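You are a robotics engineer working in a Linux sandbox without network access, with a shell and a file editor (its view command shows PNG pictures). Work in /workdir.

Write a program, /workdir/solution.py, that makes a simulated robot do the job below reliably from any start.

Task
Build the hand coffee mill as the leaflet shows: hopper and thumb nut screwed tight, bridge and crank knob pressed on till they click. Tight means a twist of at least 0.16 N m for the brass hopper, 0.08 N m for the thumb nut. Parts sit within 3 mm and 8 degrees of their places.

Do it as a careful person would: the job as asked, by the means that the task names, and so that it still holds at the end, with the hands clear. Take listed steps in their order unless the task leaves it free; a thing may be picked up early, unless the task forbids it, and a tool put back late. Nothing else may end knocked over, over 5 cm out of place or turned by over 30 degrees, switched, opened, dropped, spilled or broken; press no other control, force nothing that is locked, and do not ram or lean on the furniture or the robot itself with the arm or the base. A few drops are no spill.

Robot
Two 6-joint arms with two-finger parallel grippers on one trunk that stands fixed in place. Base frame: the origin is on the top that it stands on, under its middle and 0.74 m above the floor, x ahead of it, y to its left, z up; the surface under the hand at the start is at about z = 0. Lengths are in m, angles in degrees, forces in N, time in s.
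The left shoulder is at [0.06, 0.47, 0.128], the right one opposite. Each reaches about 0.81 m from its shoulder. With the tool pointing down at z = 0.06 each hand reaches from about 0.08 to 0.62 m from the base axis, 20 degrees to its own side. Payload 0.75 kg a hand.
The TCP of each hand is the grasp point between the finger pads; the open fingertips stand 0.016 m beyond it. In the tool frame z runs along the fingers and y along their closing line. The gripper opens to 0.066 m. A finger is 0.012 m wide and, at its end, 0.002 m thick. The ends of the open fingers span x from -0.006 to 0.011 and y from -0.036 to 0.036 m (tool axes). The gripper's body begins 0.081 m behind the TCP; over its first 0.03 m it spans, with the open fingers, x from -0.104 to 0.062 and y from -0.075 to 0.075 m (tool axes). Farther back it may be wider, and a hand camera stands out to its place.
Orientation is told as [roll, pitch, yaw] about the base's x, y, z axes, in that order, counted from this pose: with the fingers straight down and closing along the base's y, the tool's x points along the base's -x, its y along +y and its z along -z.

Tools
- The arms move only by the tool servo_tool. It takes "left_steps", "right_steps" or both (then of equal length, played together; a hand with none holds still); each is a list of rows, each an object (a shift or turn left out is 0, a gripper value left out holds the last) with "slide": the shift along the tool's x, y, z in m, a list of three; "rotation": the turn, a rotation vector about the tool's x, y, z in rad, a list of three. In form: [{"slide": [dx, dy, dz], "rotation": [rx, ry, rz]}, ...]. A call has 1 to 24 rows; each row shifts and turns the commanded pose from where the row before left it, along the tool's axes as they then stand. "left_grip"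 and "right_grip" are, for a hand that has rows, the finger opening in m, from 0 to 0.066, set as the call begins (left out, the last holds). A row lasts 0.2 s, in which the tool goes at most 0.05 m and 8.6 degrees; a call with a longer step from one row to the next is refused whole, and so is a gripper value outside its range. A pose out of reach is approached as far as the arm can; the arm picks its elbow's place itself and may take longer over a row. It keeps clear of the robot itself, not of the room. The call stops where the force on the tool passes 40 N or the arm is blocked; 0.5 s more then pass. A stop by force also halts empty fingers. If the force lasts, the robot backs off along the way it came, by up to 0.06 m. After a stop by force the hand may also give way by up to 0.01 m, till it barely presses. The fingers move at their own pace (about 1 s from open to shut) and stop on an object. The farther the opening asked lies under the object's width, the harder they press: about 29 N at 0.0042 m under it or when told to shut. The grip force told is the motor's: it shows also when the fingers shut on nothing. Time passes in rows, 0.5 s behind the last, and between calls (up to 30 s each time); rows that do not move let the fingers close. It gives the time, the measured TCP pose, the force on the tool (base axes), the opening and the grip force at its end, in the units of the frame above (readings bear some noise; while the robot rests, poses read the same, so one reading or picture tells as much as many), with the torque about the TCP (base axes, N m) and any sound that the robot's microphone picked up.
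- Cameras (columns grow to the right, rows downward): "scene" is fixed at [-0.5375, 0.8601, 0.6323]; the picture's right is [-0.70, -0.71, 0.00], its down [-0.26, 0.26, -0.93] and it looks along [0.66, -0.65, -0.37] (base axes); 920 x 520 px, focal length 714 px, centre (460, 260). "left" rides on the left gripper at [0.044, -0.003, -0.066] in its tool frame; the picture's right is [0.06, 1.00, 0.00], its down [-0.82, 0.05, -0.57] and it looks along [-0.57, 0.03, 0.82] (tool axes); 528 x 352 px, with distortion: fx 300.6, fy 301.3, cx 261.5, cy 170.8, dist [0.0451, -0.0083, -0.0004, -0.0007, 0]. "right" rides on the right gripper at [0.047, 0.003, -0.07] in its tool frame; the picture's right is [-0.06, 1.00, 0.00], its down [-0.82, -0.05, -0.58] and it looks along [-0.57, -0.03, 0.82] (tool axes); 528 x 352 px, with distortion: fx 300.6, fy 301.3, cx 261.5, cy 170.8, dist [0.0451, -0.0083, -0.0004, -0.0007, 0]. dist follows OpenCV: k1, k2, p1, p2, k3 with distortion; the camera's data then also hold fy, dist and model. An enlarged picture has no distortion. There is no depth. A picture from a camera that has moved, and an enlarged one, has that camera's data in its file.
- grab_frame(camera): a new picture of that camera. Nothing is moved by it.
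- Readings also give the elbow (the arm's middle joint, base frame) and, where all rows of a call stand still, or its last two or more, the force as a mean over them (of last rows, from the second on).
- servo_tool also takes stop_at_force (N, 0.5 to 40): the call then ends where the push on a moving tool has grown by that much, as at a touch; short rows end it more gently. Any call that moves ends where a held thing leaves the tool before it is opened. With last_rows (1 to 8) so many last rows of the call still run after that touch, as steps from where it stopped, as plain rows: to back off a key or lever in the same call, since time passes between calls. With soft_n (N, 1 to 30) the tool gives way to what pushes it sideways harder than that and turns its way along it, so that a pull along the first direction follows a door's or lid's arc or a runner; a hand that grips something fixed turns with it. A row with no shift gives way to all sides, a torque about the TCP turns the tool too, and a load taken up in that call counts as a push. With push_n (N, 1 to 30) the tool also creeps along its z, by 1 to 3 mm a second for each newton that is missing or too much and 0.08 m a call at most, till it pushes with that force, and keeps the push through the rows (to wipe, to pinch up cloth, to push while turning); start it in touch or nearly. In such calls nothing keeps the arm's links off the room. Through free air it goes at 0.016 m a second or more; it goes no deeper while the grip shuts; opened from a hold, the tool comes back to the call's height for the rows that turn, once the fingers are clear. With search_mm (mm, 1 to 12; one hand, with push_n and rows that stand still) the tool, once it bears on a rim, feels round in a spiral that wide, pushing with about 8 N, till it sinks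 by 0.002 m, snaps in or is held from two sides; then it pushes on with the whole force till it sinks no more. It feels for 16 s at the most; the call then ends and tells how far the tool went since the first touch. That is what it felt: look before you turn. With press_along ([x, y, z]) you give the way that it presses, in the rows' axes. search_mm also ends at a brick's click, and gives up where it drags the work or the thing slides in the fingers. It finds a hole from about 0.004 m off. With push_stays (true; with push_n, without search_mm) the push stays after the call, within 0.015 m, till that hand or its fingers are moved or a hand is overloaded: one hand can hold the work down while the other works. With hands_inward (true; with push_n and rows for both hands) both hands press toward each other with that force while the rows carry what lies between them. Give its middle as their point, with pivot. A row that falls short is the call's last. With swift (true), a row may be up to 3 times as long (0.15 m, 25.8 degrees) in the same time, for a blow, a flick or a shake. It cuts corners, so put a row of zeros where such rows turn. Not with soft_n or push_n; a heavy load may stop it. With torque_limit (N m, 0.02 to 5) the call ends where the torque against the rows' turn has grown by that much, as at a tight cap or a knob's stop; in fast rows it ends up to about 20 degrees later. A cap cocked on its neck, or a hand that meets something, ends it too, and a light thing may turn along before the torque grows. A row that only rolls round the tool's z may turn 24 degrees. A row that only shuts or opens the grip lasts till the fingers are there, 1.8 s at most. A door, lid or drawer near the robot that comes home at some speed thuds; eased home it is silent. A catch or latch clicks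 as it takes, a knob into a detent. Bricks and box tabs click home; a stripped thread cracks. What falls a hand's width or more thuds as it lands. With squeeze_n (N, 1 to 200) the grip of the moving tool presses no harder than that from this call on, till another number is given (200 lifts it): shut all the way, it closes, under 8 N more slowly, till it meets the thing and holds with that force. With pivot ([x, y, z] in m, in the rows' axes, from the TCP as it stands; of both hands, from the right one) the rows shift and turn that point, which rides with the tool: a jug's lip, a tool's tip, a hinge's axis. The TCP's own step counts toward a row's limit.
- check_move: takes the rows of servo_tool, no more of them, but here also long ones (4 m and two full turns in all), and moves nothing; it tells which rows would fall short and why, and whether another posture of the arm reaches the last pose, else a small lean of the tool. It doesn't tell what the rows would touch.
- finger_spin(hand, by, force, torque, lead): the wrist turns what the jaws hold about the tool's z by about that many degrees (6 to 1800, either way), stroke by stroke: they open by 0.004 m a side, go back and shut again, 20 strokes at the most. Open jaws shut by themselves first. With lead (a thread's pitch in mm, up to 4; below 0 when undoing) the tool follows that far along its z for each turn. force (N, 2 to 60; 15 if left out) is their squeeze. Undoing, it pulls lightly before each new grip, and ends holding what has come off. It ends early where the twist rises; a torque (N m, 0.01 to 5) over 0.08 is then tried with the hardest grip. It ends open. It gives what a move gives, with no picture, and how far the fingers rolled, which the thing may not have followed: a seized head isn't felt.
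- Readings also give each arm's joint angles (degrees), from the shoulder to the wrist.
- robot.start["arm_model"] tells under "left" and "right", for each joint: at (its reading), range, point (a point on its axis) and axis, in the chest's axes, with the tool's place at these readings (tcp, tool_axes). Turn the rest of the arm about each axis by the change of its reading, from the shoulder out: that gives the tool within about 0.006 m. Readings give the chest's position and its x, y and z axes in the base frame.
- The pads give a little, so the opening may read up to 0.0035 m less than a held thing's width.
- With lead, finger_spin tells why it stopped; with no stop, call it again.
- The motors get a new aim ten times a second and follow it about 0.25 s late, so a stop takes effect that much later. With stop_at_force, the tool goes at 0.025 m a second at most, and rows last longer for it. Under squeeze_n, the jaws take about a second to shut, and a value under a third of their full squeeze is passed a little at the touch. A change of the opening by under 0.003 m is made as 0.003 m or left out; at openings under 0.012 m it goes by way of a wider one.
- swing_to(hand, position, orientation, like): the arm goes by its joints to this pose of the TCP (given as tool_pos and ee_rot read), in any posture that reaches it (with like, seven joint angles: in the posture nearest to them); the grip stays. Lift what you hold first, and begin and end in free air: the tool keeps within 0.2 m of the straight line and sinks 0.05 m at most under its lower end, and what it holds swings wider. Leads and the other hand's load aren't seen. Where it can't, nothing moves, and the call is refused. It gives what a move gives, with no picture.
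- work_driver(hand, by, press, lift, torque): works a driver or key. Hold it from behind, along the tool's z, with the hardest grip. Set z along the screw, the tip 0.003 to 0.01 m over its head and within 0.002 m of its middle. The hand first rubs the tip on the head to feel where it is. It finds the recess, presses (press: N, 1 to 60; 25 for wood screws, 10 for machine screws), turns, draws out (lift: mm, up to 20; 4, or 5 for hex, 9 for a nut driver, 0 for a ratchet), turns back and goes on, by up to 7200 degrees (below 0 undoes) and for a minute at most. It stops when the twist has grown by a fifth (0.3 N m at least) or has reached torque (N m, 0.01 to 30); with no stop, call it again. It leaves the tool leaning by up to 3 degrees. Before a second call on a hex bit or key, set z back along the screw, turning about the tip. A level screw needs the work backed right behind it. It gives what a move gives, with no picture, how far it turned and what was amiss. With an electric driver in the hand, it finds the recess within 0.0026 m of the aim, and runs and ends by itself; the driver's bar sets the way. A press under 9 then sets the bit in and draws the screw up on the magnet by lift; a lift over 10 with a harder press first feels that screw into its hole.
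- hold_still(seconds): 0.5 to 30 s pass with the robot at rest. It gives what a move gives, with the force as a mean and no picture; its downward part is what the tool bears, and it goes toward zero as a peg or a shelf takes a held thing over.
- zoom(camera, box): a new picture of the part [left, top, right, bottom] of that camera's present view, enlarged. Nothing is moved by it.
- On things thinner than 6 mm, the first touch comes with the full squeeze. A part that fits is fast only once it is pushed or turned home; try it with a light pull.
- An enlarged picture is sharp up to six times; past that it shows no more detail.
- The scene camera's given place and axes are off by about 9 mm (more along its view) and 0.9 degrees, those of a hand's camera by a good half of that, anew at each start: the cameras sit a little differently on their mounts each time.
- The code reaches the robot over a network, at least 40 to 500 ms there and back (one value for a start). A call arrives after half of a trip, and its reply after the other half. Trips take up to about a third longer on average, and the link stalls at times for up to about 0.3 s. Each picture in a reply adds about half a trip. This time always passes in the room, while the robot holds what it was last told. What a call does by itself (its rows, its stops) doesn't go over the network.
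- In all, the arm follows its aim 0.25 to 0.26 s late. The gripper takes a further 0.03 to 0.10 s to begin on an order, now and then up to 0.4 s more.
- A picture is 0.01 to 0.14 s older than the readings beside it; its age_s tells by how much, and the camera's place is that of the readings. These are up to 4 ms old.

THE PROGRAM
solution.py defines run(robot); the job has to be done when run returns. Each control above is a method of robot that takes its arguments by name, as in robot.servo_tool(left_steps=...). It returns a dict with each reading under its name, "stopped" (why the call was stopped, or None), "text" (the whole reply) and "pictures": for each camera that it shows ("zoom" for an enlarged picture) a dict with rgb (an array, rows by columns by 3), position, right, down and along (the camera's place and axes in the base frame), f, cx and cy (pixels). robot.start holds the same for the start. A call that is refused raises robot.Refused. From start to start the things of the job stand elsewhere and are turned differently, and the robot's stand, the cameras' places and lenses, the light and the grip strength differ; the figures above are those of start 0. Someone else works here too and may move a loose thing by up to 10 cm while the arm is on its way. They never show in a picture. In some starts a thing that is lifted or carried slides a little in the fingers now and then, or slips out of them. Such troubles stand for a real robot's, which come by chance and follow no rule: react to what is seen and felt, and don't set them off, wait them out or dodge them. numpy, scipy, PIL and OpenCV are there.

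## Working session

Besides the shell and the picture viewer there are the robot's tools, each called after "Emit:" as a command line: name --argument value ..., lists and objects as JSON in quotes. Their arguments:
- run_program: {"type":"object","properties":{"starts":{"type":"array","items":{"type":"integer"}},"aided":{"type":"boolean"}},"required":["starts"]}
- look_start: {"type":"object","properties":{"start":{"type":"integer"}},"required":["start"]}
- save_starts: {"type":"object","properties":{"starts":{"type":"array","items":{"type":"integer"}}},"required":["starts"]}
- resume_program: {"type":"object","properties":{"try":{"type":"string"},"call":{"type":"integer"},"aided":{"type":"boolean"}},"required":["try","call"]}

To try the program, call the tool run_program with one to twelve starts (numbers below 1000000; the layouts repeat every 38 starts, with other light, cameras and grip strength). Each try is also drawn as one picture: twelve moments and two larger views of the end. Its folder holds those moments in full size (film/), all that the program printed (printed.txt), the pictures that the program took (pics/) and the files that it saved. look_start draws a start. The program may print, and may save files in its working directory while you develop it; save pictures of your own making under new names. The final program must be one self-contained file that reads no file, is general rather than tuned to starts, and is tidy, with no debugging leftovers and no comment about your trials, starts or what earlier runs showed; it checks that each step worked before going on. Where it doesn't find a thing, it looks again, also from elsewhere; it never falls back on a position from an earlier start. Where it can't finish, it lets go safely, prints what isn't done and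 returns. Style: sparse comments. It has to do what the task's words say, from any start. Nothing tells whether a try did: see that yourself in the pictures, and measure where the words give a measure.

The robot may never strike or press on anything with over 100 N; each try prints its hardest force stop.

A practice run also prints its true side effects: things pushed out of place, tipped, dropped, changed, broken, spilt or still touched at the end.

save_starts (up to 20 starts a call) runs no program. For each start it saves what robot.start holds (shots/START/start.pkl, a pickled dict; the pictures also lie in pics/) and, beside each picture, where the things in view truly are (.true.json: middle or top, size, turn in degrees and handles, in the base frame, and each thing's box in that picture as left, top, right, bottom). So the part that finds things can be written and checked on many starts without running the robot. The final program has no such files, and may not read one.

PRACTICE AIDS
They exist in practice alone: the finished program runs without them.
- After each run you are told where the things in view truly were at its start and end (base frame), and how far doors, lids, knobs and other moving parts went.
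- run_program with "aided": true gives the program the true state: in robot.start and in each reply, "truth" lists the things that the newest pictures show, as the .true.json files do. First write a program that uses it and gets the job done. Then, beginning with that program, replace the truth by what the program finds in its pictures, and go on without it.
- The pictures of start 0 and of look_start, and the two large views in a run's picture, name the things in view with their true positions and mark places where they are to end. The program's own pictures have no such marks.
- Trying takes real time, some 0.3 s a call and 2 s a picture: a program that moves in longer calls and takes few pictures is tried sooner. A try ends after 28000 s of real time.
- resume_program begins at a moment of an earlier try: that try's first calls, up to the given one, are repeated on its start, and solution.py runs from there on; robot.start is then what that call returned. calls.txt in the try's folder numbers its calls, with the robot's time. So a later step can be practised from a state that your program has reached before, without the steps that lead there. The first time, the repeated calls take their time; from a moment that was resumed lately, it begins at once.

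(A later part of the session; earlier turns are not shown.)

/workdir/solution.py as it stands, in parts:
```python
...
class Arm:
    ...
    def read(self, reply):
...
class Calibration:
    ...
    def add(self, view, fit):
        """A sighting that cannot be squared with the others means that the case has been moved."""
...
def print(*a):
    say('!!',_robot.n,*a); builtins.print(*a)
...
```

```bash
cd /workdir && diff -r src src_052 | head -150
```

```text
diff -r src/p9_mill.py src_052/p9_mill.py
12d11
< WIDE_NUDGES = NUDGES + [(2 * x, 2 * y, 0) for x, y, _ in NUDGES[2:6]]
27,30d25
< def strayed(arm, posture):
<     return norm((arm.tool() - arm.tool(posture))[:3, 3])
< 
< 
444c439
<             _, hand, height = self.lower(SPINDLE, [(0.084, WIDE_NUDGES)], 0.079, leans=FORWARD)
---
>             _, hand, height = self.lower(SPINDLE, [(0.084, NUDGES)], 0.079, leans=FORWARD)
462c457
<             if most > aim or abs(to) > 172 * DEG or strayed(arm, posture) > 6 * MM:
---
>             if most > aim or abs(to) > 172 * DEG or norm((arm.tool() - arm.tool(posture))[:3, 3]) > 6 * MM:
468c463
<     def screw(self, arm, rest, home, pitch, tips, opening, limit, aim, step, legs):
---
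>     def screw(self, arm, rest, home, pitch, tips, opening, limit, aim, step):
470,471c465
<         kind, idle = self.fresh.kind, []
<         too_narrow = 2 * kind.radius - 4 * MM
---
>         idle = []
473c467
<         for stroke in range(int((rest - home) / pitch * 1.125) + 6):
---
>         for stroke in range(int((rest - home) / pitch * 1.125) + 5):
481c475
<             if arm.gap < too_narrow:
---
>             if arm.gap < 2 * self.fresh.kind.radius - 4 * MM:
484,492c478,480
<             for to in np.linspace(160, -160, legs + 1)[1:] * arm.sign * DEG:
<                 firm = arm.roll(to, SCREW_PUSH, posture, torque_limit=limit) or arm.twist - friction > 0.7 * aim
<                 say('  leg', arm.q[5] / DEG, arm.twist, strayed(arm, posture) / MM)  #D
<                 if arm.gap < too_narrow:
<                     raise Trouble('the fingers slid off the %s' % kind.name)
<                 if firm or strayed(arm, posture) > 4.5 * MM:
<                     break
<             say('stroke', stroke, firm, arm.q[5] / DEG, arm.twist, 'idle', idle[-1], arm.gap / MM, gap_to(self.upright_at(arm, z), arm.tool())[:3] / MM)  #D
<             twist = self.tighten(arm, posture, friction, aim, step) if firm else 0.0
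---
>             stopped = arm.roll(-arm.sign * 160 * DEG, SCREW_PUSH, torque_limit=limit)
>             say('stroke', stroke, stopped, arm.q[5] / DEG, arm.twist, 'idle', idle[-1], arm.gap / MM, gap_to(self.upright_at(arm, z), arm.tool())[:3] / MM)  #D
>             twist = self.tighten(arm, posture, friction, aim, step) if stopped or arm.twist - friction > 0.7 * aim else 0.0
494c482
<                 print('The %s took a twist of about %.2f N m.' % (kind.name, twist))
---
>                 print('The %s took a twist of about %.2f N m.' % (self.fresh.kind.name, twist))
503c491
<         tight = self.screw(arm, rest=0.086, home=0.08, pitch=3 * MM, tips=0.03, opening=OPEN, limit=0.2, aim=0.27, step=0.5, legs=1)
---
>         tight = self.screw(arm, 0.086, 0.08, 3 * MM, 0.03, OPEN, 0.2, 0.27, 1)
542c530
<         tight = self.screw(arm, rest=0.184, home=0.1785, pitch=MM, tips=0.004, opening=0.034, limit=0.15, aim=0.14, step=4, legs=8)
---
>         tight = self.screw(arm, 0.184, 0.1785, MM, 0.004, 0.034, 0.15, 0.14, 4)
```

```bash
cd /workdir && cat dev/build.py && python3 dev/build.py final && python3 -m py_compile solution.py && wc -l solution.py && grep -nE "say\(|note\(|#D|truth|open\(|pickle" solution.py | head -20; python3 -m pyflakes solution.py 2>&1 | head
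```

```text
"""build.py final | build.py [LAST step] [run folder, first step]"""
import glob,sys
src=''.join(open(f).read() for f in sorted(glob.glob('/workdir/src/p*.py')))
a=sys.argv[1:]
if a==['final']: src=''.join(l for l in src.splitlines(True) if not l.rstrip().endswith('#D'))
else:
    x=open('/workdir/dev/x0.py').read(); src+='\n\n'+x[x.index('def truth('):x.index('def load(')]+'LAST=%s; RESUME=%r\n'%(a[0] if a else 99,(a[1],int(a[2])) if len(a)>2 else None)+open('/workdir/dev/h.py').read()
    for f in sorted(glob.glob(f'/workdir/runs/{a[1]}*/out.txt')) if len(a)>2 else (): print(f.split('/')[-2],[l.strip() for l in open(f) if l.startswith(f'===== {a[2]} ')])
open('/workdir/solution.py','w').write(src.rstrip()+'\n')
compile(src,'solution.py','exec')
2451 solution.py
python3.13: No module named pyflakes
```

```bash
cd /workdir && sed -n 425,560p src/p9_mill.py && grep -n "def roll" -A28 src/p4_arm.py
```

```text
        part.T[2, 3] = seat

    def stack(self, kind, gates, seat, gap, drop=0.0):
        if not self.fresh:
            self.release(self.lower(kind, [(gate, NUDGES) for gate in gates], seat + drop)[0])
        self.press_home(seat, kind.height, gap)

    def fit_spindle(self):
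        """The fingers keep it straight, and slide along it till the palm takes over the push."""
        arm, seat, palm = self.left, 0.0595, 0.032

        def above():
            return self.tips_height(arm) - palm - seat

        def at(by):
            foot = self.axis(0.08)[:3, 3]
            return pose(foot, rock * 0.8 * DEG) @ pose(-foot) @ hand(seat + by - slide)

        if not self.fresh:
            _, hand, height = self.lower(SPINDLE, [(0.084, WIDE_NUDGES)], 0.079, leans=FORWARD)
            slide = above() + seat - height()
            for count, rock in enumerate(ROCKS):
                self.drive(arm, at, above, lambda: above() < 3 * MM, FORCES * (1 + 0.05 * count))
                if above() < 0.01:
                    break
            self.release(arm, 0.006)
            self.fresh.T[2, 3] = seat + max(above(), 0)
        self.press_home(seat, palm, 0.013)

    def tighten(self, arm, posture, friction, aim, step):
        """Turns on in short steps till the twist beyond the joint's friction passes `aim`, and gives the most that it came to."""
        to, most = arm.q[5], 0.0
        for _ in range(25):
            if arm.twist - friction > 0.7 * aim:
                most = max(most, arm.mean_twist() - friction)
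                say('  mean', most)  #D
            to -= arm.sign * step * DEG
            if most > aim or abs(to) > 172 * DEG or strayed(arm, posture) > 6 * MM:
                break
            arm.roll(to, SCREW_PUSH, posture)
            say('  twist', arm.q[5] / DEG, arm.twist, arm.gap / MM, (arm.tool() - arm.tool(posture))[:3, 3] / MM, arm.force)  #D
        return most

    def screw(self, arm, rest, home, pitch, tips, opening, limit, aim, step, legs):
        """Turns the newest part clockwise stroke by stroke with the last joint. True once it is tight."""
        kind, idle = self.fresh.kind, []
        too_narrow = 2 * kind.radius - 4 * MM
        self.come_over(arm, rest + tips, opening)
        for stroke in range(int((rest - home) / pitch * 1.125) + 6):
            z = max(rest - stroke * pitch / 1.125, home) + tips
            self.let_go(arm, opening - arm.gap)
            arm.settle(self.upright_at(arm, z), 0.8 * MM, 3)
            arm.roll(arm.sign * 160 * DEG)
            idle.append(abs(arm.twist))
            arm.settle(self.upright_at(arm, z), 0.8 * MM, 3)
            arm.grip(0)
            if arm.gap < too_narrow:
                break
            posture, friction = arm.q, np.clip(np.median(idle), 0.08, 0.14)
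            for to in np.linspace(160, -160, legs + 1)[1:] * arm.sign * DEG:
                firm = arm.roll(to, SCREW_PUSH, posture, torque_limit=limit) or arm.twist - friction > 0.7 * aim
                say('  leg', arm.q[5] / DEG, arm.twist, strayed(arm, posture) / MM)  #D
                if arm.gap < too_narrow:
                    raise Trouble('the fingers slid off the %s' % kind.name)
                if firm or strayed(arm, posture) > 4.5 * MM:
                    break
            say('stroke', stroke, firm, arm.q[5] / DEG, arm.twist, 'idle', idle[-1], arm.gap / MM, gap_to(self.upright_at(arm, z), arm.tool())[:3] / MM)  #D
            twist = self.tighten(arm, posture, friction, aim, step) if firm else 0.0
            if twist > 0.8 * aim:
                print('The %s took a twist of about %.2f N m.' % (kind.name, twist))
                return True
        return False

    def fit_hopper(self):
        arm = self.left
        if not self.fresh:
            self.lower(HOPPER, [(0.09, NUDGES)], 0.086)
            self.release(arm, OPEN)
        tight = self.screw(arm, rest=0.086, home=0.08, pitch=3 * MM, tips=0.03, opening=OPEN, limit=0.2, aim=0.27, step=0.5, legs=1)
        self.let_go(arm, OPEN)
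        self.rise(arm, 0.02)
        if self.seen_above(arm, 0.08) > 1.8 * MM or not tight:
            raise Trouble('the hopper is not screwed down')
        self.fresh.T = pose(0.08 * EZ)

    def fit_crank(self):
        if not self.fresh:
            self.release(self.lower(CRANK, [(TOP, NUDGES), (0.178, TWISTS)], 0.169, turns=[0])[0])
            self.rise(self.right, 0.03)
        self.press_home(0.169, 0.008, 0.013, FORCES[:3])

    def fork(self, angle, out):
        """The left hand lying level, with a finger at each side of the crank's pin."""
        place = apply(self.case.T, level(angle) * PIN + 0.181 * EZ) - out * level(INWARD)
        return pose(place, hand_turn(INWARD, 80 * DEG)) @ pose(0.003 * EX, EZ * np.pi)

    def hold_crank(self):
        arm, crank = self.left, self.part(CRANK)
        self.view_crank(arm)
        angle = heading(crank.T[:3, 0])
        self.go(arm, arm.solve(self.fork(angle, 0.047)), 0.03)
        arm.settle(self.fork(angle, 0.04), MM, 2)
        arm.move(self.fork(angle, 0.007), 0.04)
        arm.grip(0.014)
        arm.busy = True
        for share in np.linspace(1, 0, int(abs(angle) / (15 * DEG)) + 2)[1:]:
            arm.move(self.fork(angle * share, 0.007), 0.04, learn=False)
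        crank.T = pose(turn=-angle * EZ) @ crank.T

    def fit_nut(self):
        """The spindle would turn along, so the left hand holds the crank meanwhile."""
        arm = self.right
        if self.fresh:
            self.hold_crank()
        else:
            self.lower(NUT, [(TOP, NUDGES)], 0.184, first=self.hold_crank)
            self.release(arm)
        tight = self.screw(arm, rest=0.184, home=0.1785, pitch=MM, tips=0.004, opening=0.034, limit=0.15, aim=0.14, step=4, legs=8)
        arm.roll(arm.q[5] + arm.sign * 17.5 * DEG, 1)
        self.let_go(arm, 0.011)
        if abs(self.press(arm, 0.1785, NUT.height, 0.008, FORCES[:1] - 2)) > 1.4 * MM:
            self.press_home(0.1785, NUT.height, 0.008, FORCES if tight else FORCES[:1])
        self.back_off(self.left)
        if not tight:
            raise Trouble('the thumb nut is not tight')

    def pin(self, z):
        return self.case.T @ self.part(CRANK).T @ pose((PIN, 0, z - 0.169))

    def see_knob(self, arm, depths=None):
        knob = self.fresh
        starts = [pose(turn=EZ * yaw * DEG) @ knob.T for yaw in (0, 15, -15)]
        score, T = self.see_part(arm, knob, starts, stiffness(4 * MM, 3 * DEG), 0.014, KNOB.middle, 0.085, depths)
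        if score > 0.45:
            knob.T = T
        return score > 0.45
219:    def roll(self, to, push=0.0, posture=None, **options):
220-        """Turns the last joint alone, while the hand pushes down."""
221-        posture = self.q if posture is None else posture
222-        down = self.solve(shifted(self.tool(posture), -2 * MM * EZ), posture) - posture
223-        lag = np.clip(down / (0.1 * DEG), -1, 1) * (push > 0) * (0, 1, 1, 0, 1, 0)
224-        lag[5] = np.sign(to - self.q[5])
225-        angles = np.r_[np.linspace(self.q[5], to, int(abs(to - self.q[5]) / (8 * DEG)) + 2)[1:], [to] * 4]
226-        return self.send([self.aim_for(np.r_[posture[:5], angle], lag, -EZ * push) for angle in angles], **options)
227-
228-    def mean_twist(self):
229-        twists = []
230-        for _ in range(3):
231-            self.read(self.robot.hold_still(seconds=0.5))
232-            twists.append(self.twist)
233-        return np.mean(twists)
234-
235-    def settle(self, T, within=0.6 * MM, tries=4):
236-        """Corrects the rest position till the fingertips are that close to the pose."""
237-        for _ in range(tries):
238-            if self.miss(T) < within:
239-                break
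240-            self.move(T, 0.05)
241-
242-    def miss(self, T):
243-        gap = gap_to(self.tool(), T)
244-        return max(norm(gap[:3] * (1, 1, 0.6)), 0.06 * norm(gap[3:]))
245-
246-    def grip(self, opening):
247-        self.send([], opening)
```

```bash
cd /workdir && cat > /tmp/undef.py <<'E'
import ast,builtins,sys,symtable
src=open('solution.py').read()
top=symtable.symtable(src,'s','exec')
names={s.get_name() for s in top.get_symbols() if s.is_assigned() or s.is_imported() or s.is_namespace()}|set(dir(builtins))
used=set()
def walk(t):
    for s in t.get_symbols():
        if s.is_global() and s.is_referenced():
            used.add(s.get_name())
            if s.get_name() not in names: print('undefined',s.get_name(),t.get_name())
        if t.get_type()=='function' or str(t.get_type()).endswith('FUNCTION'):
            if s.is_local() and s.is_assigned() and not s.is_referenced() and s.get_name()!='_':
                inner=any(s.get_name() in [x.get_name() for x in c.get_symbols() if x.is_free()] for c in t.get_children())
                if not inner: print('unused local',s.get_name(),t.get_name())
    for c in t.get_children(): walk(c)
walk(top)
for s in top.get_symbols():
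    if (s.is_assigned() or s.is_imported() or s.is_namespace()) and s.get_name() not in used and not s.is_referenced(): print('unused global',s.get_name())
E
python3 /tmp/undef.py; grep -n "#" solution.py | head -60
```

```text
unused local r lathe
unused local a lathe
unused local worth grain
unused local pixels match
unused local y0 hand_balls
unused local y1 hand_balls
unused local spare hand_balls
unused local chance detours
unused local middle likeness
unused local hits evidence
unused local knob knob_in_front
unused local pixels best_fits
unused local bar guesses
unused local pixel guesses
unused local weighed examine
unused local ys free_spots
unused local views place_case
unused global run
unused global _
18:# ---------------------------------------------------------------- poses
93:# ---------------------------------------------------------------- shapes
224:# ---------------------------------------------------------------- the kit (mm, each part standing on z = 0)
358:# ---------------------------------------------------------------- fitting a shape to pictures
528:# ---------------------------------------------------------------- one arm
806:# ---------------------------------------------------------------- learning the arms' errors
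887:# ---------------------------------------------------------------- keeping clear
1012:# ---------------------------------------------------------------- finding things on the table
1277:    if rating < 0.62:  # the pictures may disagree on the place, since the camera's own is only known to some millimetres
1297:# ---------------------------------------------------------------- the bench and what is on it
1543:# ---------------------------------------------------------------- taking and putting down
1813:# ---------------------------------------------------------------- building the mill
1842:    fresh = None  # the part that has been let go on the mill and is not yet known to be home
1883:    # ------------------------------------------------------------ looking at the mill
1947:    # ------------------------------------------------------------ the case and the drawer
2093:    # ------------------------------------------------------------ the parts on the axis
```

```bash
cd /workdir && cat > /tmp/unused.py <<'E'
import ast
t=ast.parse(open('solution.py').read())
for f in ast.walk(t):
    if isinstance(f,ast.FunctionDef):
        st={n.id for n in ast.walk(f) if isinstance(n,ast.Name) and isinstance(n.ctx,ast.Store)}
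        ld={n.id for n in ast.walk(f) if isinstance(n,ast.Name) and isinstance(n.ctx,ast.Load)}
        ar={a.arg for a in f.args.args}
        u=(st|ar)-ld-{'_','self'}
        if u: print(f.name,u)
at={n.attr for n in ast.walk(t) if isinstance(n,ast.Attribute)}|{n.id for n in ast.walk(t) if isinstance(n,ast.Name)}
for f in ast.walk(t):
    if isinstance(f,ast.FunctionDef) and f.name not in at and not f.name.startswith('__'): print('unused def',f.name)
E
python3 /tmp/unused.py; cp solution.py /workdir/final_053.py; cp -r src src_053
```

```text
unused def run
```

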